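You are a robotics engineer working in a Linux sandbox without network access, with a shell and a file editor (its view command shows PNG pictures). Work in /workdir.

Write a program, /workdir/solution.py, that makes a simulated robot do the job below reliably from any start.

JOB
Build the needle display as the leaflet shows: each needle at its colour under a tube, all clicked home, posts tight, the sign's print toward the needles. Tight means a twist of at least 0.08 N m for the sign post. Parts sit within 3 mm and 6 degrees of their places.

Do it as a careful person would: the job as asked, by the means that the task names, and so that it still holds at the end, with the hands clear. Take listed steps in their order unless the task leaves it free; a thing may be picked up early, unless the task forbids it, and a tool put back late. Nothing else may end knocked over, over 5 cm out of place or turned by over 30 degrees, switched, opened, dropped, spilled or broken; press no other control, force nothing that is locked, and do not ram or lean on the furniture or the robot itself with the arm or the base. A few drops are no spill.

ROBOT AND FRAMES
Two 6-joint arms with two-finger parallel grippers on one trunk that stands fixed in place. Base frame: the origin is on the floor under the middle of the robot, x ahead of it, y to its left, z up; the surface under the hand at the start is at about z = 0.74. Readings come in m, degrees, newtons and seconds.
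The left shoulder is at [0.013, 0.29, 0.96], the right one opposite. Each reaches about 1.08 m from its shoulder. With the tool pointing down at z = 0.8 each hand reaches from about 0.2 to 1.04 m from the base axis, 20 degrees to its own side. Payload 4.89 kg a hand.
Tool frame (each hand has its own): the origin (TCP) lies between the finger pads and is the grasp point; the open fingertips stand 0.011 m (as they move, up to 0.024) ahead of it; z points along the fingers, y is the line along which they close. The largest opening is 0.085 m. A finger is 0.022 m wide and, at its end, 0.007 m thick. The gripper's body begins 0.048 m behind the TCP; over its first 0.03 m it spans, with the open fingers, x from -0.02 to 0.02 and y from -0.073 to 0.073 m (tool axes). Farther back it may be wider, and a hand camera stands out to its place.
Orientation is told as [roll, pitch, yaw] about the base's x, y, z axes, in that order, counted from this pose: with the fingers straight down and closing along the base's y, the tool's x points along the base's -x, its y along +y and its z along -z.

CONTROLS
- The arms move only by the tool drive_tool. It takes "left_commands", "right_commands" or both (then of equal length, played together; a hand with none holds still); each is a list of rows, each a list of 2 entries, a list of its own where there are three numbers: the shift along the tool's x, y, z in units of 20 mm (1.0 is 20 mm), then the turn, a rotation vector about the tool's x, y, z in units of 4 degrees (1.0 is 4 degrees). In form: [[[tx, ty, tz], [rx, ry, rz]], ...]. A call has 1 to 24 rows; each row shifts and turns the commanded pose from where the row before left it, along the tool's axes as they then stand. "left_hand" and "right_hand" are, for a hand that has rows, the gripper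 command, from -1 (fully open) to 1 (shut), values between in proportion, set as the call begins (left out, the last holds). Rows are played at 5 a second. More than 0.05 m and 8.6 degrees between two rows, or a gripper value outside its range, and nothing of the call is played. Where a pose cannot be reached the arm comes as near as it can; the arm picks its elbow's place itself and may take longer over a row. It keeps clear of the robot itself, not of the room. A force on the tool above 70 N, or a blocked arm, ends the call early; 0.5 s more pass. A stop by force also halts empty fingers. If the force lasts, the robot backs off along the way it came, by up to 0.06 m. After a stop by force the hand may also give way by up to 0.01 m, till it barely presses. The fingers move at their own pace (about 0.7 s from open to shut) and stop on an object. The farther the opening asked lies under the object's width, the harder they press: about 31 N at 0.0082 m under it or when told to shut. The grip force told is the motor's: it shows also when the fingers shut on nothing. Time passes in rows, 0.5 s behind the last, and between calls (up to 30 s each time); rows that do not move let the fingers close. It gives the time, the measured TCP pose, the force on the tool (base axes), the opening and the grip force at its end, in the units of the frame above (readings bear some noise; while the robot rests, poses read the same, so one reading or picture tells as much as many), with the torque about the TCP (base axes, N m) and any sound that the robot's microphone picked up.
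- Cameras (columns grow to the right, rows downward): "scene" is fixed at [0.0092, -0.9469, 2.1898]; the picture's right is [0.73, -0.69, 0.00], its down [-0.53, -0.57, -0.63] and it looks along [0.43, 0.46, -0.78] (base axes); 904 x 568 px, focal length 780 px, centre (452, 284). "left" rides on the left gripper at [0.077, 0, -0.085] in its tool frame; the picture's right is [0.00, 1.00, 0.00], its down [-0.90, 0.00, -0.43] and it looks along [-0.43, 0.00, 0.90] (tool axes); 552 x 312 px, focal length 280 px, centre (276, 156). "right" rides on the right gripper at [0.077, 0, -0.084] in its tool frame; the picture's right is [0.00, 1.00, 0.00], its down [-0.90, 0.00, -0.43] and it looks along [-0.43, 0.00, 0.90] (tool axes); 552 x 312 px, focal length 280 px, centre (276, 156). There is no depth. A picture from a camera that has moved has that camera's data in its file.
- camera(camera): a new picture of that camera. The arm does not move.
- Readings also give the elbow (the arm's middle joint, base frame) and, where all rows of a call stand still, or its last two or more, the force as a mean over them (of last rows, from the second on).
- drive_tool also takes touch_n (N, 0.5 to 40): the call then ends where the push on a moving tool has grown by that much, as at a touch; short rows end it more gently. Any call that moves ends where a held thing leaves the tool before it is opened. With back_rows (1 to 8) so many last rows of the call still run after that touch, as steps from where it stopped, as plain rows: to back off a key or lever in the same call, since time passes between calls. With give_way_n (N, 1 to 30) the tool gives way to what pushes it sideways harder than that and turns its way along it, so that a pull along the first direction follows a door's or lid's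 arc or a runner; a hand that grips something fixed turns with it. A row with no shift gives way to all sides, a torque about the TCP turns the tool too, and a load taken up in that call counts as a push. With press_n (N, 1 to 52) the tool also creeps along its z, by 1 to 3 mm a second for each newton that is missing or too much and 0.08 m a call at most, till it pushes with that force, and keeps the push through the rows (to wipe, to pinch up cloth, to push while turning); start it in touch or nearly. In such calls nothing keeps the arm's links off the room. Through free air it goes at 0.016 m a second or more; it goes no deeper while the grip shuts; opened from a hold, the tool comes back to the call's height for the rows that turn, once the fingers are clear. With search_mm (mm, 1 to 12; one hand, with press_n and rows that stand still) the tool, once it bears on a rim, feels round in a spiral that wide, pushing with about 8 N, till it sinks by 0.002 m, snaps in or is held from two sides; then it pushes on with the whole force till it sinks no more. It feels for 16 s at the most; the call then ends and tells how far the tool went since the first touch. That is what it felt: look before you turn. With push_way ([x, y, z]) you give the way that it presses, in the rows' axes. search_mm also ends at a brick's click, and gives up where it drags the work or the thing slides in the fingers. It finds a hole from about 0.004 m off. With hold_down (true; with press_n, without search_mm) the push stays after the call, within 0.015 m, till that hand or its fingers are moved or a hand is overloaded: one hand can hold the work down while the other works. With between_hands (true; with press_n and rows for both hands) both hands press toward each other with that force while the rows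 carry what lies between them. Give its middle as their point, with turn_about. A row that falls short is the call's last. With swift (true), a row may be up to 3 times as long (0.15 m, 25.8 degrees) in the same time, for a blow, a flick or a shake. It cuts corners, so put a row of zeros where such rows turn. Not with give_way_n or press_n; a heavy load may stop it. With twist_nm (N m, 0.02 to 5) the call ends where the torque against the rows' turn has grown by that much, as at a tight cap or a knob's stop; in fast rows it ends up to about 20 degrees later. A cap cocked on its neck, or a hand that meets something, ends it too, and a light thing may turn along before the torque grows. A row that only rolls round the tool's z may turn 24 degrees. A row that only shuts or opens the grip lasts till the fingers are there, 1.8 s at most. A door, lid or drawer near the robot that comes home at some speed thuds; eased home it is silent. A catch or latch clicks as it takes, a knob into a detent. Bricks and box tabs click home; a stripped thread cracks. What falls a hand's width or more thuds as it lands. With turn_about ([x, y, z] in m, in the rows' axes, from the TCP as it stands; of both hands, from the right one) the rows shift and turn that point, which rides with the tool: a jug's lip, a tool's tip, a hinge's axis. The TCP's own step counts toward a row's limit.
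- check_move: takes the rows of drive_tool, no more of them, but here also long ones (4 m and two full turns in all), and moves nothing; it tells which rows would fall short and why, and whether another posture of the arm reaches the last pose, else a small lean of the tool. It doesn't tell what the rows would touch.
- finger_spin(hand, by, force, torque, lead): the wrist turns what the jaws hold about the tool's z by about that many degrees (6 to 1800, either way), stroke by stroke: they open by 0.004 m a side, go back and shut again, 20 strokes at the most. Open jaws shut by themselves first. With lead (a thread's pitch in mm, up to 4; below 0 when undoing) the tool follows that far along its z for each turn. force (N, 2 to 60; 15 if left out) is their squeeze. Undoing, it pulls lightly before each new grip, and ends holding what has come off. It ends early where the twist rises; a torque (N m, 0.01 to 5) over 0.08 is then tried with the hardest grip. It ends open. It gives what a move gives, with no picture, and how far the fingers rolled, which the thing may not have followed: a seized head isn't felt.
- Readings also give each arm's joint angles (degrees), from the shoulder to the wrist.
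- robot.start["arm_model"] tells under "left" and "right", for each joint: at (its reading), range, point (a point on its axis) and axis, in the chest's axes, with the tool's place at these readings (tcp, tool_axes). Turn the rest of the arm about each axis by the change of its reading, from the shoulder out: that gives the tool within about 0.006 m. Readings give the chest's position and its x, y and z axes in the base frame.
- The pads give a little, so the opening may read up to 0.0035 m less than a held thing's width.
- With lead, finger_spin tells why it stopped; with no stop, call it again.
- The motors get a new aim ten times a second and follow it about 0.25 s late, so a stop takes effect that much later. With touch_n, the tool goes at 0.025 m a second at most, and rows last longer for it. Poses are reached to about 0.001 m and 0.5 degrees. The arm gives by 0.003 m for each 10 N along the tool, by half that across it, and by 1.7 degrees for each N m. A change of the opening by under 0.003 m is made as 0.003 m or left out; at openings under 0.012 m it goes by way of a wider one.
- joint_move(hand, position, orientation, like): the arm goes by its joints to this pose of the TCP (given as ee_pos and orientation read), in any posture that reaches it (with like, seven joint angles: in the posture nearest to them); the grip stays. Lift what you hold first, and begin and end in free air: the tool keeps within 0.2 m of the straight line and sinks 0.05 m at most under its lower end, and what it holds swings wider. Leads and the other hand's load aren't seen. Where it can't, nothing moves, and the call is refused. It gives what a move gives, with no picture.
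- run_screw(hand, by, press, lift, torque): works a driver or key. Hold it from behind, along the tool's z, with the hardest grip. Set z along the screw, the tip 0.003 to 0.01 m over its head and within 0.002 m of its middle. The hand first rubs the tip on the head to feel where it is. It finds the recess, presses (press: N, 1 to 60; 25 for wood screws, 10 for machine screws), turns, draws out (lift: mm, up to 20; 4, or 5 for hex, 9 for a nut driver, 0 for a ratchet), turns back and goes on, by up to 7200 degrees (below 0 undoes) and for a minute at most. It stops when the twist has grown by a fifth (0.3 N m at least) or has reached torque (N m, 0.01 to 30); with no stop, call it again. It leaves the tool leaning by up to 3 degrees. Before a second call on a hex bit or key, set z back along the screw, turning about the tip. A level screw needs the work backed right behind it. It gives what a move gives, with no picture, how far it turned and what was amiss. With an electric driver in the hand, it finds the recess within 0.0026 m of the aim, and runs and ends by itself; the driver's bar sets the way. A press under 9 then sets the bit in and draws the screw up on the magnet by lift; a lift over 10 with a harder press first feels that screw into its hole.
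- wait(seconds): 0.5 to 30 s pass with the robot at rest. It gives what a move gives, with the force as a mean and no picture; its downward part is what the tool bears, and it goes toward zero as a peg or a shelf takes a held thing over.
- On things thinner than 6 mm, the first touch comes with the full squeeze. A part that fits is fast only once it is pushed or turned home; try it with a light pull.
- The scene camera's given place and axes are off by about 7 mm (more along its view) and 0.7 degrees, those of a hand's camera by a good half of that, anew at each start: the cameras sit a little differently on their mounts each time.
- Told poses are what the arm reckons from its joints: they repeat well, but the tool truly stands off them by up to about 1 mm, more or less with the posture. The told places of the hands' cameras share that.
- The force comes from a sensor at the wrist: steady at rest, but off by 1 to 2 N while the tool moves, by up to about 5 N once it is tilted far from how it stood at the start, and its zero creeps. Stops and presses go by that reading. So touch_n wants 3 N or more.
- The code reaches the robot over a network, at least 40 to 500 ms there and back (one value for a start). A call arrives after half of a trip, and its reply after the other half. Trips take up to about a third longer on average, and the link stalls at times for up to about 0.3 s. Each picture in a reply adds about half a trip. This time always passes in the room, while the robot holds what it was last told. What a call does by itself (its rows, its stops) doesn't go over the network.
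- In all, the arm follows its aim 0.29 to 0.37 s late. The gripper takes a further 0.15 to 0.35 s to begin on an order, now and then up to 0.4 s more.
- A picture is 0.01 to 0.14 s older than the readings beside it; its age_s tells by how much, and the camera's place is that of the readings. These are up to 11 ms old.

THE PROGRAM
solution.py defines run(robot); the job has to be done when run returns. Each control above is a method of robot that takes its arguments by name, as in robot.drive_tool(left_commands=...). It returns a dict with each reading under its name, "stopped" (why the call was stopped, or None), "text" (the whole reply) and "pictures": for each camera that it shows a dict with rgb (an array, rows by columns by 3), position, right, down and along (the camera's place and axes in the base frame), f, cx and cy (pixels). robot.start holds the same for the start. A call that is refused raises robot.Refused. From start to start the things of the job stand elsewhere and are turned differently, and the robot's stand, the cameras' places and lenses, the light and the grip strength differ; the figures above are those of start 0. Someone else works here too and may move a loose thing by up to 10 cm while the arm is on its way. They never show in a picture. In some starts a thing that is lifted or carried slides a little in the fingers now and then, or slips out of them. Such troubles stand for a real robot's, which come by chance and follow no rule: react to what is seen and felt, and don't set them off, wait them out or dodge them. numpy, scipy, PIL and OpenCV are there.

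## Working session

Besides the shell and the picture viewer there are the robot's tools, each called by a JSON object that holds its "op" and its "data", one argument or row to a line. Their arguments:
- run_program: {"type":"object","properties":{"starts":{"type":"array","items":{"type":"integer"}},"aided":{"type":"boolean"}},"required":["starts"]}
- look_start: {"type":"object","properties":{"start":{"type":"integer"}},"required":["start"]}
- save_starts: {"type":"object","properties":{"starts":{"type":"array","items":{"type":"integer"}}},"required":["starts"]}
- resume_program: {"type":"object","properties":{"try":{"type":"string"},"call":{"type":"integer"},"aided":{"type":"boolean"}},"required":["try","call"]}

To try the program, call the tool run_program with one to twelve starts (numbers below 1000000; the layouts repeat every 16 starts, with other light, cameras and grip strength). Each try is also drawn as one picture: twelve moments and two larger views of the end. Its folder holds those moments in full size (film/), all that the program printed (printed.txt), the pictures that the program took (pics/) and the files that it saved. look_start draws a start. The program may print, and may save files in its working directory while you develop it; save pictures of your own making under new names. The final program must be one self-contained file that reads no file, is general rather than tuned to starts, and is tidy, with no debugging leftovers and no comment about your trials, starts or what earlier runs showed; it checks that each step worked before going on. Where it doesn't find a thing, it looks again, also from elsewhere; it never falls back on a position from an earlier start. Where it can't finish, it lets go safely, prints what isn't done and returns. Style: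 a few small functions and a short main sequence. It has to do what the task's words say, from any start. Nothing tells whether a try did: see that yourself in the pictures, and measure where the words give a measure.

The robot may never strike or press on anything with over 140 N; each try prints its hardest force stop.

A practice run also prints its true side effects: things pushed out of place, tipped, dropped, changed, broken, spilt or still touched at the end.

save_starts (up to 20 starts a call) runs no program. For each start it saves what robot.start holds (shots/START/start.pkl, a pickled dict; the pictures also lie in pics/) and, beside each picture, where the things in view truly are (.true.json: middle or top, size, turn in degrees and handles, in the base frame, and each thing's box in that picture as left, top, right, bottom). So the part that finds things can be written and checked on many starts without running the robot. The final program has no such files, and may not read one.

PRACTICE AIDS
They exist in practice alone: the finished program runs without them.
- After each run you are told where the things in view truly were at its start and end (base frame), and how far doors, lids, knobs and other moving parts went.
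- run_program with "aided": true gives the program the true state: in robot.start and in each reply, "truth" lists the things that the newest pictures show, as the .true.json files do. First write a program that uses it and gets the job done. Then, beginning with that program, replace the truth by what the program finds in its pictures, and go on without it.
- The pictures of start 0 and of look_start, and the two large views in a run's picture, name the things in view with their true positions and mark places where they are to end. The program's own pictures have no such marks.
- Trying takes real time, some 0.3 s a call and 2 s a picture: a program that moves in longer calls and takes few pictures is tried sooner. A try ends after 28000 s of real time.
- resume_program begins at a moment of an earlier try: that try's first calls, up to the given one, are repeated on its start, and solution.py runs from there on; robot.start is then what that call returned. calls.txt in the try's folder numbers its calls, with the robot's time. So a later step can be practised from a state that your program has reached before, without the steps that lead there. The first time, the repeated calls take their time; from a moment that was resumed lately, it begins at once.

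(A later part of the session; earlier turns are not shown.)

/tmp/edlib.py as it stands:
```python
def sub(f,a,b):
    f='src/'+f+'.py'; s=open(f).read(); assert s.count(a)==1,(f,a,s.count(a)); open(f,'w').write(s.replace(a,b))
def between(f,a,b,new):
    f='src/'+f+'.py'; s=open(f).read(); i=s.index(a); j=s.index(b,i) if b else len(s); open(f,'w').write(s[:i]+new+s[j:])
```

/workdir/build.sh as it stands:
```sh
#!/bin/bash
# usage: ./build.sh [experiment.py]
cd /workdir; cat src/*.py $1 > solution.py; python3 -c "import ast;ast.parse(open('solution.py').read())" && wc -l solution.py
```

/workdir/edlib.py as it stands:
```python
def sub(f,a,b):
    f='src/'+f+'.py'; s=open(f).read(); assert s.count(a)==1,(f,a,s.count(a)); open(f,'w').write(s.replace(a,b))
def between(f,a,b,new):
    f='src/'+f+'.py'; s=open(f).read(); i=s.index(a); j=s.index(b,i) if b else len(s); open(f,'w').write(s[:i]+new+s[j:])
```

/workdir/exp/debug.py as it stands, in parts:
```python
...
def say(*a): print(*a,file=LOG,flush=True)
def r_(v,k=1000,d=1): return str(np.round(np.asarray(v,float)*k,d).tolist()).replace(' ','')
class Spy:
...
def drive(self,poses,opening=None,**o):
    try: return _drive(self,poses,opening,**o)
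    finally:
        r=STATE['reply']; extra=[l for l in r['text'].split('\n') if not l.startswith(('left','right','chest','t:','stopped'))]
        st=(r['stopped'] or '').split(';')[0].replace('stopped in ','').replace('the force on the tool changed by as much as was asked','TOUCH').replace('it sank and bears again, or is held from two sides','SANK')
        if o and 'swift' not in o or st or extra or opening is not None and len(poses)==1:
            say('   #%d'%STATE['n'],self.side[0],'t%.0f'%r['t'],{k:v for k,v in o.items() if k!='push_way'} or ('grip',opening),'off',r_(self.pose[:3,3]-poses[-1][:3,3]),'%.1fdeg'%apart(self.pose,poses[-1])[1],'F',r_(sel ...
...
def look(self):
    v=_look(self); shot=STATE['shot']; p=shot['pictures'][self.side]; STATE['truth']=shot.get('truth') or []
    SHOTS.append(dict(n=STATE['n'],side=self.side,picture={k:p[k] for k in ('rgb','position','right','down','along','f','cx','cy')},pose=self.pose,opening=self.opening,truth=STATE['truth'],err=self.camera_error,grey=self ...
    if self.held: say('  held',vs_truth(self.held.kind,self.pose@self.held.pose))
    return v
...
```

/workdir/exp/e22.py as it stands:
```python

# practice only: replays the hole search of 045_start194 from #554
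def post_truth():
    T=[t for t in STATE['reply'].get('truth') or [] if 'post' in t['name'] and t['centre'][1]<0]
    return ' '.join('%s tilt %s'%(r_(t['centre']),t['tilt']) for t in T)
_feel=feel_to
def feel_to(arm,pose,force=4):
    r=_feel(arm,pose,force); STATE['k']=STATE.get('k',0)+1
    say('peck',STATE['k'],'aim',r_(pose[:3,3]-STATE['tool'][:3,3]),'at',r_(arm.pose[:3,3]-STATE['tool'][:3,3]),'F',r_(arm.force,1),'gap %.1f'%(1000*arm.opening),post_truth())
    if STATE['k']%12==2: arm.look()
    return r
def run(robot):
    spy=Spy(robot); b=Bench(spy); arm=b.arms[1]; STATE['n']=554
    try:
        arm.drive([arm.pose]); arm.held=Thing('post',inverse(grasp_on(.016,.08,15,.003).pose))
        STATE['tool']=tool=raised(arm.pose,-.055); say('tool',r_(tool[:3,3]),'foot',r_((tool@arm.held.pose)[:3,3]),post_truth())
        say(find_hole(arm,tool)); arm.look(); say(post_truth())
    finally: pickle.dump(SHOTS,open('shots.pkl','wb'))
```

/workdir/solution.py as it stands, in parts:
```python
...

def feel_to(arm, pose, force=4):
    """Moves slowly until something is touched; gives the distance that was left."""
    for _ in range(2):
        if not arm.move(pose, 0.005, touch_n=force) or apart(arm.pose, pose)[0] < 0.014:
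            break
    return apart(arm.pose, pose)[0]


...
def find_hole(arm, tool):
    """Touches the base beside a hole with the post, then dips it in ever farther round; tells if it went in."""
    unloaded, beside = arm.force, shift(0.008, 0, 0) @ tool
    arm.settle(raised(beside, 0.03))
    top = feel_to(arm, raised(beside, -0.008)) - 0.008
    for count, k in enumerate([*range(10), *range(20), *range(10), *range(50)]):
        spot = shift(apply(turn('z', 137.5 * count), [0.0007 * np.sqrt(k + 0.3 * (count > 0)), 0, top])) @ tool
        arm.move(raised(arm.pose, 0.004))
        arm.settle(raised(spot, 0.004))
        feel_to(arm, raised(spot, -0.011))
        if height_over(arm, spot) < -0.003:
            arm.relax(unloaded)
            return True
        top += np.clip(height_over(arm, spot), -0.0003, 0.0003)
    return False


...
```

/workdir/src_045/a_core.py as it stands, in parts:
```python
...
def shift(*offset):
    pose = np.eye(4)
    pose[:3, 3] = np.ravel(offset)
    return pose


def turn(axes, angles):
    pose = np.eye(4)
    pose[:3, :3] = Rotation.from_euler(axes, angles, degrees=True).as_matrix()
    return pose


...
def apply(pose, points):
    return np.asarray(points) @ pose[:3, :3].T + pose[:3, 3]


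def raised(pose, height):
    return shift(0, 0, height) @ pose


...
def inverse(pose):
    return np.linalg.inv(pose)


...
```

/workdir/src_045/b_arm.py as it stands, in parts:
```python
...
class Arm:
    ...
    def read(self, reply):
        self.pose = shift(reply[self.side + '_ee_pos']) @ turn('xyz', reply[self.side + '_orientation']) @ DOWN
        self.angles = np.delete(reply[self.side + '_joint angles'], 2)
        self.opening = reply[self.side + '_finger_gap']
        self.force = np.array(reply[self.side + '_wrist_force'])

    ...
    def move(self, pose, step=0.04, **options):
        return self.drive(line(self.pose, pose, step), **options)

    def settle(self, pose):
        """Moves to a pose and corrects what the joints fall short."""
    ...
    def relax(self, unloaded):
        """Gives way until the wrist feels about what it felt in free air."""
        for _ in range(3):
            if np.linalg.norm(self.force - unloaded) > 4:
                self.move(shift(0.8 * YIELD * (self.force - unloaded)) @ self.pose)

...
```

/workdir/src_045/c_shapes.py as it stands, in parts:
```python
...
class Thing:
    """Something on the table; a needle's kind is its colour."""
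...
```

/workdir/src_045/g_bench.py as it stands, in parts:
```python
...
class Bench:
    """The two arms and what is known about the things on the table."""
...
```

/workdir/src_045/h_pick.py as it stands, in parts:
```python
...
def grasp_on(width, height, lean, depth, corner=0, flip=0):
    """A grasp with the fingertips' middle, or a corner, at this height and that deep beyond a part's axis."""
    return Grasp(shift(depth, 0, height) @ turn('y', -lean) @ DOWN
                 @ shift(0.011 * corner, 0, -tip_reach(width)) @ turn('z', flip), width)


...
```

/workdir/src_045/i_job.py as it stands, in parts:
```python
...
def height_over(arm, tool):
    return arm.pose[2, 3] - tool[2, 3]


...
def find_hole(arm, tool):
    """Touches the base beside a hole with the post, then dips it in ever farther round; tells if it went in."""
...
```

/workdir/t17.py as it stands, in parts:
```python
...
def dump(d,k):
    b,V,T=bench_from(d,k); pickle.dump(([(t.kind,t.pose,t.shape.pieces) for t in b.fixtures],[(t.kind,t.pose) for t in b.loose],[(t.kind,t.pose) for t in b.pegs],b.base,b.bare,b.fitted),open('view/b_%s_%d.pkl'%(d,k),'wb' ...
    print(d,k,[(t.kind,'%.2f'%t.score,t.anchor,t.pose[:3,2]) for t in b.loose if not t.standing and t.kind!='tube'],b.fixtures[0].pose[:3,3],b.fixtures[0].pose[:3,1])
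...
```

```bash
cd /workdir && cp solution_045.py.bak solution.py; grep -v "^   #" runs/047_start194/log.txt | cut -c1-170
```

```text
tool [923.1,-107.0,860.9] foot [925.3,-106.7,758.7] [927.0,-106.0,874.0] tilt 0
peck 1 aim [8.0,0.0,-8.0] at [8.5,-0.2,4.4] F [0.0,-0.1,1.5] gap 16.0 [936.0,-107.0,824.0] tilt 0
peck 2 aim [0.0,0.0,-6.6] at [-0.1,0.1,4.3] F [0.2,0.4,1.9] gap 16.0 [927.0,-106.0,824.0] tilt 1
  held err [-2,-0,-1] tilt 1/1
peck 3 aim [-0.6,0.5,-6.7] at [0.2,-0.9,-0.6] F [2.7,-0.9,2.2] gap 16.0 [928.0,-107.0,819.0] tilt 0
  home [0.2,-0.9,-0.6]
True
  held err [-2,-0,-1] tilt 0/0
[928.0,-107.0,819.0] tilt 0
```

```bash
cd /workdir && python3 - <<'EOF'
s=open('exp/e22.py').read()
s=s[:s.index('def run(robot)')].replace("    if STATE['k']%12==2: arm.look()\n","")+'''def run(robot):
    spy=Spy(robot); b=Bench(spy); arm=b.arms[1]; STATE['n']=554; rng=np.random.default_rng(1)
    try:
        arm.look(); arm.held=Thing('post',inverse(grasp_on(.016,.08,15,.003).pose))
        STATE['tool']=tool=raised(arm.pose,-.055); arm.drive([arm.pose]); arm.look()
        for off in [*rng.normal(0,.0011,(22,2)),(-.002,.008)]:
            STATE['k']=0; t=shift(*off,0)@tool; r=find_hole(arm,t); say('TRIAL',r_(off),r,STATE['k'],post_truth())
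            arm.move(raised(arm.pose,.02),.005)
            if STATE['k']>70: break
        arm.look()
    finally: pickle.dump(SHOTS,open('shots.pkl','wb'))
'''
open('exp/e23.py','w').write(s)
EOF
./build.sh "exp/debug.py exp/e23.py"
```

```text
1691 solution.py
```

{"op": "resume_program", "data": {
  "try": "045_start194",
  "call": 553,
  "aided": true
}}

```text
start 194: the program ran to its end; ended at 1785 s after 443 calls; force stops 0; side effects: sd post is still touched; picture: runs/048_start194/film.png
truly, at the start (base frame, m): header sign middle [0.708, 0.022, 0.757], turned -78.0 degrees; white sample needle middle [0.903, 0.401, 0.779], turned -70.0 degrees; pink sample needle middle [0.859, 0.36, 0.779], turned -70.0 degrees; yellow sample needle middle [0.919, 0.358, 0.779], turned -70.0 degrees; green sample needle middle [0.827, 0.445, 0.779], turned -70.0 degrees; blue sample needle middle [0.874, 0.318, 0.779], turned -70.0 degrees; purple sample needle middle [0.843, 0.402, 0.779], turned -70.0 degrees; orange sample needle middle [0.888, 0.443, 0.779], turned -70.0 degrees; cover tube middle [0.724, -0.164, 0.752], turned 103.0 degrees; cover tube middle [0.721, -0.2, 0.752], turned -61.0 degrees; cover tube middle [0.782, -0.288, 0.789], turned -90.0 degrees; cover tube middle [0.708, -0.319, 0.752], turned -34.0 degrees; cover tube middle [0.836, -0.16, 0.762], turned -14.0 degrees; cover tube middle [0.904, -0.242, 0.761], turned 158.0 degrees; cover tube middle [0.887, -0.289, 0.752], turned 0.0 degrees; sign post middle [0.95, -0.22, 0.805], turned -90.0 degrees
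truly, at the end (base frame, m): header sign middle [0.708, 0.022, 0.757], turned -78.0 degrees; yellow sample needle middle [0.884, 0.093, 0.799], turned -118.0 degrees; green sample needle middle [0.885, 0.051, 0.799], turned -92.0 degrees; blue sample needle middle [0.885, 0.009, 0.799], turned -124.0 degrees; purple sample needle middle [0.886, -0.033, 0.799], turned -37.0 degrees; orange sample needle middle [0.886, -0.075, 0.799], turned -100.0 degrees; cover tube middle [0.885, 0.009, 0.802], turned 95.0 degrees; cover tube middle [0.886, -0.033, 0.802], turned 62.0 degrees; cover tube middle [0.884, 0.093, 0.802], turned -90.0 degrees; cover tube middle [0.885, 0.051, 0.802], turned -118.0 degrees; cover tube middle [0.886, -0.075, 0.802], turned 150.0 degrees; sign post middle [0.912, -0.108, 0.836], turned -77.0 degrees; sign post middle [0.925, 0.209, 0.815], turned -56.0 degrees; post board middle [0.95, -0.25, 0.747], turned -90.0 degrees; display plinth middle [0.898, 0.051, 0.76], turned -89.0 degrees; leaflet middle [1.133, -0.061, 0.873], turned -79.0 degrees
```

```bash
cd /workdir && cp solution_045.py.bak solution.py; grep TRIAL runs/048_start194/log.txt | cut -c1-170; grep "^peck" runs/048_start194/log.txt | tail -92 | awk 'NR%2==1 || NR>84' | cut -c1-130
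```

```text
TRIAL [0.4,0.9] True 4 [928.0,-107.0,819.0] tilt 0 [950.0,-250.0,747.0] tilt 0
TRIAL [0.4,-1.4] True 2 [928.0,-107.0,819.0] tilt 0 [950.0,-250.0,747.0] tilt 0
TRIAL [1.0,0.5] True 4 [928.0,-107.0,819.0] tilt 0 [950.0,-250.0,747.0] tilt 0
TRIAL [-0.6,0.6] True 74 [913.0,-108.0,815.0] tilt 34 [950.0,-250.0,747.0] tilt 0
peck 1 aim [8.4,0.9,-8.0] at [8.7,1.1,4.1] F [0.1,-0.1,2.6] gap 16.0 [936.0,-105.0,824.0] tilt 0 [950.0,-250.0,747.0] tilt 0
peck 3 aim [-0.2,1.4,-7.2] at [-0.5,1.9,4.0] F [-0.2,-0.1,2.2] gap 16.0 [927.0,-105.0,824.0] tilt 0 [950.0,-250.0,747.0] tilt 0
peck 1 aim [8.4,-1.4,-8.0] at [9.0,-1.1,3.9] F [-0.4,0.2,1.7] gap 16.0 [936.0,-108.0,824.0] tilt 0 [950.0,-250.0,747.0] tilt 0
peck 1 aim [9.0,0.5,-8.0] at [8.9,0.4,4.0] F [-0.6,0.0,1.9] gap 16.0 [936.0,-106.0,824.0] tilt 1 [950.0,-250.0,747.0] tilt 0
peck 3 aim [0.4,1.0,-7.3] at [1.1,0.4,2.4] F [-0.6,-2.0,0.2] gap 16.0 [929.0,-106.0,823.0] tilt 0 [950.0,-250.0,747.0] tilt 0
peck 1 aim [7.4,0.6,-8.0] at [8.1,0.3,3.7] F [-0.1,-0.1,1.6] gap 16.0 [935.0,-106.0,824.0] tilt 0 [950.0,-250.0,747.0] tilt 0
peck 3 aim [-1.2,1.2,-7.3] at [0.1,0.9,3.6] F [0.0,0.3,1.6] gap 16.0 [927.0,-105.0,824.0] tilt 2 [950.0,-250.0,747.0] tilt 0
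peck 5 aim [0.2,1.6,-7.3] at [0.1,1.8,3.7] F [-0.1,0.2,1.9] gap 16.0 [927.0,-105.0,824.0] tilt 2 [950.0,-250.0,747.0] tilt 0
peck 7 aim [0.8,-0.2,-7.3] at [1.4,0.0,3.8] F [0.0,-0.2,1.8] gap 16.0 [928.0,-107.0,824.0] tilt 2 [950.0,-250.0,747.0] tilt 0
peck 9 aim [-1.5,-1.0,-7.2] at [-1.2,-1.0,3.8] F [-0.4,0.1,1.6] gap 16.0 [925.0,-108.0,824.0] tilt 3 [950.0,-250.0,747.0] tilt 0
peck 11 aim [-2.6,1.5,-7.5] at [-2.6,1.6,3.8] F [0.0,0.2,1.4] gap 16.0 [924.0,-105.0,824.0] tilt 3 [950.0,-250.0,747.0] tilt 0
peck 13 aim [-0.4,1.4,-7.3] at [-0.5,1.8,3.5] F [-0.2,-0.2,1.5] gap 16.0 [926.0,-105.0,824.0] tilt 4 [950.0,-250.0,747.0] tilt 0
peck 15 aim [0.7,0.4,-7.4] at [1.5,0.1,3.7] F [0.0,0.2,1.9] gap 16.0 [927.0,-107.0,824.0] tilt 5 [950.0,-250.0,747.0] tilt 0
peck 17 aim [-0.8,-1.0,-7.5] at [-0.7,-1.2,3.5] F [-0.4,0.2,1.1] gap 16.0 [925.0,-108.0,824.0] tilt 5 [950.0,-250.0,747.0] tilt 0
peck 19 aim [-2.5,0.7,-7.6] at [-2.4,0.4,3.5] F [-0.4,0.1,1.2] gap 16.0 [923.0,-106.0,824.0] tilt 6 [950.0,-250.0,747.0] tilt 0
peck 21 aim [-0.7,2.8,-7.7] at [-0.9,2.8,3.2] F [0.0,0.0,1.5] gap 16.0 [924.0,-104.0,824.0] tilt 7 [950.0,-250.0,747.0] tilt 0
peck 23 aim [1.7,0.9,-7.8] at [1.5,1.1,3.2] F [-0.2,0.5,1.8] gap 16.0 [927.0,-106.0,824.0] tilt 7 [950.0,-250.0,747.0] tilt 0
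peck 25 aim [-0.0,-1.9,-7.9] at [-0.1,-1.4,3.2] F [-0.2,0.3,1.2] gap 16.0 [925.0,-109.0,824.0] tilt 8 [950.0,-250.0,747.0] tilt 0
peck 27 aim [-3.2,-0.2,-8.0] at [-3.4,0.1,2.8] F [-0.1,0.3,1.0] gap 16.0 [921.0,-107.0,824.0] tilt 9 [950.0,-250.0,747.0] tilt 0
peck 29 aim [-1.7,3.3,-8.2] at [-2.0,3.2,2.7] F [-0.1,0.1,1.5] gap 16.0 [922.0,-104.0,823.0] tilt 10 [950.0,-250.0,747.0] tilt 0
peck 31 aim [2.1,2.1,-8.5] at [3.1,2.7,2.5] F [-0.2,-0.1,1.6] gap 16.0 [927.0,-105.0,823.0] tilt 10 [950.0,-250.0,747.0] tilt 0
peck 33 aim [-0.2,-0.0,-8.2] at [0.2,0.5,2.5] F [-0.2,-0.2,1.6] gap 16.0 [924.0,-107.0,823.0] tilt 11 [950.0,-250.0,747.0] tilt 0
peck 35 aim [-1.6,-0.1,-8.6] at [-1.1,0.4,2.2] F [-0.3,0.1,1.0] gap 16.0 [923.0,-107.0,823.0] tilt 12 [950.0,-250.0,747.0] tilt 0
peck 37 aim [-1.7,1.8,-8.9] at [-1.2,2.1,1.9] F [0.1,0.0,1.6] gap 16.0 [922.0,-105.0,823.0] tilt 13 [950.0,-250.0,747.0] tilt 0
peck 39 aim [0.7,2.0,-9.3] at [0.8,2.6,1.8] F [-0.5,-0.2,1.4] gap 16.0 [924.0,-105.0,823.0] tilt 13 [950.0,-250.0,747.0] tilt 0
peck 41 aim [1.1,-0.7,-9.2] at [1.3,-0.3,1.5] F [0.0,-0.1,1.5] gap 16.0 [924.0,-108.0,823.0] tilt 14 [950.0,-250.0,747.0] tilt 0
peck 43 aim [-1.0,-0.0,-9.8] at [-0.7,-0.1,1.1] F [-0.4,0.0,1.9] gap 16.0 [922.0,-108.0,822.0] tilt 15 [950.0,-250.0,747.0] tilt 0
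peck 45 aim [-1.7,1.2,-10.1] at [-1.6,0.7,0.7] F [-0.1,0.0,1.5] gap 16.0 [921.0,-107.0,822.0] tilt 16 [950.0,-250.0,747.0] tilt 0
peck 47 aim [0.0,2.1,-10.6] at [0.2,2.3,0.4] F [-0.2,0.1,1.7] gap 16.0 [922.0,-106.0,822.0] tilt 17 [950.0,-250.0,747.0] tilt 0
peck 49 aim [1.2,0.1,-10.7] at [1.2,0.3,0.0] F [0.0,0.0,2.1] gap 16.0 [923.0,-108.0,821.0] tilt 18 [950.0,-250.0,747.0] tilt 0
peck 51 aim [-1.1,-1.4,-11.3] at [-0.6,-0.7,-0.5] F [-0.3,0.2,2.0] gap 16.0 [921.0,-109.0,821.0] tilt 19 [950.0,-250.0,747.0] tilt
peck 53 aim [-2.9,0.9,-11.5] at [-2.9,1.7,-0.9] F [-0.1,-0.1,1.3] gap 16.0 [918.0,-107.0,821.0] tilt 20 [950.0,-250.0,747.0] tilt 
peck 55 aim [-0.5,3.2,-12.1] at [0.1,3.1,-1.1] F [0.0,-0.3,1.8] gap 16.0 [921.0,-105.0,821.0] tilt 20 [950.0,-250.0,747.0] tilt 0
peck 57 aim [2.1,0.8,-12.4] at [2.1,0.9,-1.4] F [-0.7,0.3,1.5] gap 16.0 [923.0,-107.0,821.0] tilt 21 [950.0,-250.0,747.0] tilt 0
peck 59 aim [-0.2,-2.2,-12.6] at [-0.1,-2.2,-2.3] F [-0.4,0.0,0.9] gap 16.0 [920.0,-111.0,820.0] tilt 23 [950.0,-250.0,747.0] tilt
peck 61 aim [-3.6,-0.0,-13.2] at [-3.9,0.0,-2.7] F [-0.5,-0.2,1.1] gap 16.0 [916.0,-108.0,820.0] tilt 24 [950.0,-250.0,747.0] tilt
peck 63 aim [-1.6,3.7,-13.8] at [-1.2,4.0,-3.4] F [-0.4,0.4,1.6] gap 16.0 [918.0,-105.0,819.0] tilt 25 [950.0,-250.0,747.0] tilt 0
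peck 65 aim [2.5,1.9,-14.4] at [2.5,2.7,-3.9] F [-0.1,0.1,1.0] gap 16.0 [922.0,-106.0,819.0] tilt 26 [950.0,-250.0,747.0] tilt 0
peck 67 aim [1.0,-2.5,-15.0] at [0.5,-1.7,-4.6] F [-0.6,0.1,0.7] gap 16.0 [919.0,-110.0,818.0] tilt 27 [950.0,-250.0,747.0] tilt 0
peck 69 aim [-3.7,-1.3,-15.6] at [-3.6,-0.9,-5.7] F [-0.4,0.5,1.0] gap 16.0 [915.0,-110.0,818.0] tilt 28 [950.0,-250.0,747.0] tilt
peck 71 aim [-2.9,3.6,-16.2] at [-3.1,4.0,-6.9] F [-0.6,-0.1,0.6] gap 16.0 [915.0,-105.0,816.0] tilt 31 [950.0,-250.0,747.0] tilt 
peck 73 aim [2.3,3.3,-16.8] at [2.8,3.3,-8.2] F [-0.4,-0.2,0.9] gap 16.0 [920.0,-106.0,816.0] tilt 32 [950.0,-250.0,747.0] tilt 0
```

```bash
cd /workdir && grep -E "^peck|TRIAL" runs/048_start194/log.txt | head -24 | cut -c1-100; python3 - <<'EOF'
s=open('exp/e22.py').read()
s=s[:s.index('_feel=feel_to')]+'''def find_hole2(arm, tool, most):
    unloaded, beside = arm.force, shift(0.008, 0, 0) @ tool
    arm.settle(raised(beside, 0.012))
    arm.move(raised(beside,-0.008),0.002,touch_n=4); top=height_over(arm,beside)
    for count, k in enumerate([*range(10), *range(20)][:most]):
        spot = shift(apply(turn('z', 137.5 * count), [0.0007 * np.sqrt(k + 0.3 * (count > 0)), 0, top])) @ tool
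        arm.move(raised(arm.pose, 0.004))
        arm.settle(raised(spot, 0.004))
        arm.move(raised(spot, -0.011),0.002,touch_n=4)
        say('peck',count,'aim',r_(spot[:3,3]-STATE['tool'][:3,3]),'at',r_(arm.pose[:3,3]-STATE['tool'][:3,3]),'F',r_(arm.force,1),post_truth()[:28])
        if height_over(arm, spot) < -0.003:
            arm.relax(unloaded)
            return count+1
        top += np.clip(height_over(arm, spot), -0.0003, 0.0003)
    return 0
def run(robot):
    spy=Spy(robot); b=Bench(spy); arm=b.arms[1]; STATE['n']=554; rng=np.random.default_rng(1)
    try:
        arm.look(); arm.held=Thing('post',inverse(grasp_on(.016,.08,15,.003).pose))
        STATE['tool']=tool=raised(arm.pose,-.055); arm.drive([arm.pose]); arm.look()
        for off in [*rng.normal(0,.0011,(9,2))]:
            t=shift(*off,0)@tool; r=find_hole2(arm,t,24); say('TRIAL',r_(off),r,post_truth()[:28])
            arm.move(raised(arm.pose,.012),.005)
            if not r or STATE['n']>554+200: break
        if r: say('BESIDE',find_hole2(arm,shift(-.002,.009,0)@tool,16))
    finally: pickle.dump(SHOTS,open('shots.pkl','wb'))
'''
open('exp/e24.py','w').write(s)
EOF
./build.sh "exp/debug.py exp/e24.py"
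```

```text
peck 1 aim [8.4,0.9,-8.0] at [8.7,1.1,4.1] F [0.1,-0.1,2.6] gap 16.0 [936.0,-105.0,824.0] tilt 0 [95
peck 2 aim [0.4,0.9,-6.9] at [0.2,0.1,1.6] F [0.3,-1.1,1.2] gap 16.0 [928.0,-106.0,822.0] tilt 0 [95
peck 3 aim [-0.2,1.4,-7.2] at [-0.5,1.9,4.0] F [-0.2,-0.1,2.2] gap 16.0 [927.0,-105.0,824.0] tilt 0 
peck 4 aim [0.5,-0.2,-7.0] at [1.0,-0.6,-0.7] F [-0.8,-0.6,2.0] gap 16.0 [928.0,-107.0,819.0] tilt 0
TRIAL [0.4,0.9] True 4 [928.0,-107.0,819.0] tilt 0 [950.0,-250.0,747.0] tilt 0
peck 1 aim [8.4,-1.4,-8.0] at [9.0,-1.1,3.9] F [-0.4,0.2,1.7] gap 16.0 [936.0,-108.0,824.0] tilt 0 [
peck 2 aim [0.4,-1.4,-7.1] at [0.4,-1.1,-0.8] F [2.2,2.4,1.9] gap 16.0 [928.0,-107.0,819.0] tilt 0 [
TRIAL [0.4,-1.4] True 2 [928.0,-107.0,819.0] tilt 0 [950.0,-250.0,747.0] tilt 0
peck 1 aim [9.0,0.5,-8.0] at [8.9,0.4,4.0] F [-0.6,0.0,1.9] gap 16.0 [936.0,-106.0,824.0] tilt 1 [95
peck 2 aim [1.0,0.5,-7.0] at [1.4,0.9,3.2] F [0.0,-0.7,0.7] gap 16.0 [928.0,-106.0,823.0] tilt 1 [95
peck 3 aim [0.4,1.0,-7.3] at [1.1,0.4,2.4] F [-0.6,-2.0,0.2] gap 16.0 [929.0,-106.0,823.0] tilt 0 [9
peck 4 aim [1.1,-0.6,-7.6] at [1.0,-0.7,-1.0] F [-0.3,-0.5,1.4] gap 16.0 [928.0,-107.0,819.0] tilt 0
TRIAL [1.0,0.5] True 4 [928.0,-107.0,819.0] tilt 0 [950.0,-250.0,747.0] tilt 0
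peck 1 aim [7.4,0.6,-8.0] at [8.1,0.3,3.7] F [-0.1,-0.1,1.6] gap 16.0 [935.0,-106.0,824.0] tilt 0 [9
peck 2 aim [-0.6,0.6,-7.3] at [-0.7,0.9,3.7] F [-0.4,-0.4,1.8] gap 16.0 [927.0,-106.0,824.0] tilt 1 
peck 3 aim [-1.2,1.2,-7.3] at [0.1,0.9,3.6] F [0.0,0.3,1.6] gap 16.0 [927.0,-105.0,824.0] tilt 2 [95
peck 4 aim [-0.5,-0.4,-7.4] at [-0.2,-0.7,3.7] F [-0.1,0.3,1.8] gap 16.0 [927.0,-107.0,824.0] tilt 1
peck 5 aim [0.2,1.6,-7.3] at [0.1,1.8,3.7] F [-0.1,0.2,1.9] gap 16.0 [927.0,-105.0,824.0] tilt 2 [95
peck 6 aim [-2.0,0.4,-7.3] at [-2.0,0.3,3.7] F [0.0,0.1,1.3] gap 16.0 [925.0,-106.0,824.0] tilt 2 [9
peck 7 aim [0.8,-0.2,-7.3] at [1.4,0.0,3.8] F [0.0,-0.2,1.8] gap 16.0 [928.0,-107.0,824.0] tilt 2 [9
peck 8 aim [-1.0,2.3,-7.2] at [-1.8,2.3,3.8] F [0.1,-0.1,1.6] gap 16.0 [925.0,-104.0,824.0] tilt 3 [
peck 9 aim [-1.5,-1.0,-7.2] at [-1.2,-1.0,3.8] F [-0.4,0.1,1.6] gap 16.0 [925.0,-108.0,824.0] tilt 3
peck 10 aim [1.3,1.3,-7.2] at [1.6,1.3,3.5] F [-0.3,0.2,2.1] gap 16.0 [928.0,-105.0,824.0] tilt 3 [9
peck 11 aim [-2.6,1.5,-7.5] at [-2.6,1.6,3.8] F [0.0,0.2,1.4] gap 16.0 [924.0,-105.0,824.0] tilt 3 [
1701 solution.py
```

{"op": "resume_program", "data": {
  "try": "045_start194",
  "call": 553,
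  "aided": true
}}

```text
start 194: the program ran to its end; ended at 1578 s after 221 calls; force stops 0; side effects: sd post is still touched; picture: runs/049_start194/film.png
truly, at the start (base frame, m): header sign middle [0.708, 0.022, 0.757], turned -78.0 degrees; white sample needle middle [0.903, 0.401, 0.779], turned -70.0 degrees; pink sample needle middle [0.859, 0.36, 0.779], turned -70.0 degrees; yellow sample needle middle [0.919, 0.358, 0.779], turned -70.0 degrees; green sample needle middle [0.827, 0.445, 0.779], turned -70.0 degrees; blue sample needle middle [0.874, 0.318, 0.779], turned -70.0 degrees; purple sample needle middle [0.843, 0.402, 0.779], turned -70.0 degrees; orange sample needle middle [0.888, 0.443, 0.779], turned -70.0 degrees; cover tube middle [0.724, -0.164, 0.752], turned 103.0 degrees; cover tube middle [0.721, -0.2, 0.752], turned -61.0 degrees; cover tube middle [0.782, -0.288, 0.789], turned -90.0 degrees; cover tube middle [0.708, -0.319, 0.752], turned -34.0 degrees; cover tube middle [0.836, -0.16, 0.762], turned -14.0 degrees; cover tube middle [0.904, -0.242, 0.761], turned 158.0 degrees; cover tube middle [0.887, -0.289, 0.752], turned 0.0 degrees; sign post middle [0.95, -0.22, 0.805], turned -90.0 degrees
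truly, at the end (base frame, m): header sign middle [0.708, 0.022, 0.757], turned -78.0 degrees; yellow sample needle middle [0.884, 0.093, 0.799], turned -118.0 degrees; green sample needle middle [0.884, 0.051, 0.799], turned -92.0 degrees; blue sample needle middle [0.884, 0.009, 0.799], turned -125.0 degrees; purple sample needle middle [0.885, -0.033, 0.799], turned -37.0 degrees; orange sample needle middle [0.885, -0.075, 0.799], turned -100.0 degrees; cover tube middle [0.884, 0.009, 0.802], turned 95.0 degrees; cover tube middle [0.885, -0.033, 0.802], turned 62.0 degrees; cover tube middle [0.883, 0.177, 0.802], turned -54.0 degrees; cover tube middle [0.884, 0.093, 0.802], turned -90.0 degrees; cover tube middle [0.884, 0.051, 0.802], turned -118.0 degrees; cover tube middle [0.885, -0.075, 0.802], turned 150.0 degrees; sign post middle [0.925, -0.099, 0.824], turned -72.0 degrees; sign post middle [0.925, 0.209, 0.815], turned -56.0 degrees; display plinth middle [0.897, 0.051, 0.76], turned -90.0 degrees; post board middle [0.95, -0.25, 0.747], turned -90.0 degrees
```

```bash
cd /workdir && cp solution_045.py.bak solution.py; grep -E "^peck|TRIAL|BESIDE" runs/049_start194/log.txt | cut -c1-110
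```

```text
peck 0 aim [0.4,0.9,4.1] at [0.5,-0.3,-0.8] F [-1.9,-2.9,1.7] [928.0,-107.0,819.0] tilt 0 
TRIAL [0.4,0.9] 1 [928.0,-107.0,819.0] tilt 0 
peck 0 aim [0.4,-1.4,4.4] at [0.0,-0.8,-0.7] F [-0.3,0.4,1.1] [927.0,-107.0,819.0] tilt 0 
TRIAL [0.4,-1.4] 1 [927.0,-107.0,819.0] tilt 0 
peck 0 aim [1.0,0.5,4.2] at [0.5,0.6,3.5] F [-0.2,-0.5,0.8] [928.0,-106.0,823.0] tilt 0 
peck 1 aim [0.4,1.0,3.9] at [0.7,-0.1,-0.6] F [-2.8,-3.7,1.7] [928.0,-107.0,819.0] tilt 0 
TRIAL [1.0,0.5] 2 [928.0,-107.0,819.0] tilt 0 
peck 0 aim [-0.6,0.6,4.3] at [-0.7,0.9,4.1] F [-0.3,-0.4,2.0] [927.0,-105.0,824.0] tilt 0 
peck 1 aim [-1.2,1.2,4.1] at [-1.2,-0.2,-0.6] F [-1.9,-2.8,1.7] [926.0,-107.0,819.0] tilt 0 
TRIAL [-0.6,0.6] 2 [926.0,-107.0,819.0] tilt 0 
peck 0 aim [0.4,0.3,4.2] at [0.2,0.9,3.9] F [-0.4,-0.3,1.0] [927.0,-105.0,824.0] tilt 1 
peck 1 aim [-0.2,0.9,3.9] at [-0.3,1.1,4.0] F [-0.5,0.0,0.9] [927.0,-106.0,824.0] tilt 1 
peck 2 aim [0.5,-0.7,4.0] at [0.2,-0.6,4.2] F [-0.1,0.2,1.9] [928.0,-107.0,824.0] tilt 1 
peck 3 aim [1.2,1.3,4.2] at [1.2,1.3,4.1] F [-0.5,-0.2,1.3] [929.0,-105.0,824.0] tilt 0 
peck 4 aim [-1.0,0.1,4.1] at [-1.5,-0.6,-0.6] F [-0.8,-0.6,1.2] [926.0,-107.0,819.0] tilt 0 
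TRIAL [0.4,0.3] 5 [926.0,-107.0,819.0] tilt 0 
peck 0 aim [0.0,0.6,4.1] at [-0.8,-0.7,-0.8] F [-0.8,-0.1,1.6] [927.0,-107.0,819.0] tilt 0 
TRIAL [0.0,0.6] 1 [927.0,-107.0,819.0] tilt 0 
peck 0 aim [-0.8,-0.2,4.2] at [-0.9,-0.5,-0.6] F [0.0,0.0,1.6] [926.0,-107.0,819.0] tilt 0 
TRIAL [-0.8,-0.2] 1 [926.0,-107.0,819.0] tilt 0 
peck 0 aim [-0.5,0.7,4.4] at [-0.6,-0.2,-0.6] F [-0.6,-0.8,1.4] [927.0,-107.0,819.0] tilt 0 
TRIAL [-0.5,0.7] 1 [927.0,-107.0,819.0] tilt 0 
peck 0 aim [0.0,-0.3,4.4] at [0.1,-0.4,-0.5] F [-0.5,-0.2,1.1] [927.0,-107.0,819.0] tilt 0 
TRIAL [0.0,-0.3] 1 [927.0,-107.0,819.0] tilt 0 
peck 0 aim [-2.0,9.0,4.3] at [-2.6,8.9,4.0] F [-0.2,0.2,1.2] [925.0,-98.0,824.0] tilt 0 [
peck 1 aim [-2.6,9.5,4.0] at [-2.7,9.4,4.3] F [-0.4,0.2,1.8] [924.0,-97.0,824.0] tilt 0 [
peck 2 aim [-1.9,7.9,4.3] at [-1.6,8.6,4.3] F [-0.2,0.0,1.2] [926.0,-98.0,824.0] tilt 0 [
peck 3 aim [-1.2,10.0,4.3] at [-1.7,10.1,4.4] F [-0.1,0.2,1.6] [925.0,-96.0,824.0] tilt 1 [
peck 4 aim [-3.4,8.7,4.4] at [-3.7,8.3,4.2] F [-0.3,0.0,2.0] [923.0,-98.0,824.0] tilt 1 [
peck 5 aim [-0.6,8.1,4.2] at [-0.9,8.0,4.2] F [-0.2,0.1,1.4] [926.0,-99.0,824.0] tilt 1 [
peck 6 aim [-2.5,10.7,4.2] at [-2.8,11.3,4.2] F [-0.2,0.1,1.3] [924.0,-95.0,824.0] tilt 0 [
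peck 7 aim [-2.9,7.3,4.2] at [-3.0,7.4,4.3] F [-0.5,0.1,1.1] [924.0,-99.0,824.0] tilt 1 [
peck 8 aim [-0.1,9.7,4.3] at [-0.4,9.8,4.3] F [-0.3,0.4,1.5] [927.0,-97.0,824.0] tilt 1 [
peck 9 aim [-4.0,9.8,4.3] at [-4.4,9.4,4.3] F [-0.1,0.1,1.4] [923.0,-97.0,824.0] tilt 1 [
peck 10 aim [-1.8,8.7,4.3] at [-1.6,7.7,4.2] F [-0.3,0.3,1.8] [926.0,-99.0,824.0] tilt 1 [
peck 11 aim [-1.8,9.8,4.2] at [-1.5,10.1,4.2] F [0.0,0.1,1.9] [925.0,-97.0,824.0] tilt 1 [
peck 12 aim [-2.9,8.5,4.2] at [-3.1,8.7,4.2] F [-0.2,0.3,1.8] [924.0,-98.0,824.0] tilt 1 [
peck 13 aim [-0.8,8.7,4.2] at [-0.5,8.7,4.1] F [0.2,0.2,1.4] [926.0,-98.0,824.0] tilt 1 [
peck 14 aim [-2.8,10.2,4.1] at [-2.6,10.7,4.2] F [0.1,-0.4,1.8] [924.0,-96.0,824.0] tilt 1 [
peck 15 aim [-2.2,7.4,4.2] at [-2.0,7.5,4.4] F [-0.2,0.3,1.7] [925.0,-99.0,824.0] tilt 1 [
BESIDE 0
```

```bash
cd /workdir && python3 - <<'EOF'
from edlib import *
sub('i_job','''def feel_to(arm, pose, force=4):''','''def feel_to(arm, pose, force=4, step=0.005):''')
sub('i_job','''arm.move(pose, 0.005, touch_n=force) or''','''arm.move(pose, step, touch_n=force) or''')
sub('i_job','''    top = feel_to(arm, raised(beside, -0.008)) - 0.008
''','''    top = first_top = feel_to(arm, raised(beside, -0.008), step=0.002) - 0.008
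''')
sub('i_job','''        feel_to(arm, raised(spot, -0.011))
''','''        feel_to(arm, raised(spot, -0.011), step=0.002 if count < 30 else 0.005)     # gently at first
''')
sub('i_job','''        top += np.clip(height_over(arm, spot), -0.0003, 0.0003)
''','''        top += np.clip(height_over(arm, spot), -0.0003, 0.0003)
        if top < first_top - 0.002:     # the post has tilted in the fingers
            break
''')
EOF
./build.sh && md5sum solution.py && cp solution.py solution_050.py.bak && cp -r src src_050 && awk 'length>120' solution.py | wc -l; diff solution_045.py.bak solution.py
```

```text
1607 solution.py
3f228bf82359f3cfdf7dd72648ac1ecd  solution.py
0
1189c1189
< def feel_to(arm, pose, force=4):
---
> def feel_to(arm, pose, force=4, step=0.005):
1192c1192
<         if not arm.move(pose, 0.005, touch_n=force) or apart(arm.pose, pose)[0] < 0.014:
---
>         if not arm.move(pose, step, touch_n=force) or apart(arm.pose, pose)[0] < 0.014:
1391c1391
<     top = feel_to(arm, raised(beside, -0.008)) - 0.008
---
>     top = first_top = feel_to(arm, raised(beside, -0.008), step=0.002) - 0.008
1396c1396
<         feel_to(arm, raised(spot, -0.011))
---
>         feel_to(arm, raised(spot, -0.011), step=0.002 if count < 30 else 0.005)     # gently at first
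1400a1401,1402
>         if top < first_top - 0.002:     # the post has tilted in the fingers
>             break
```

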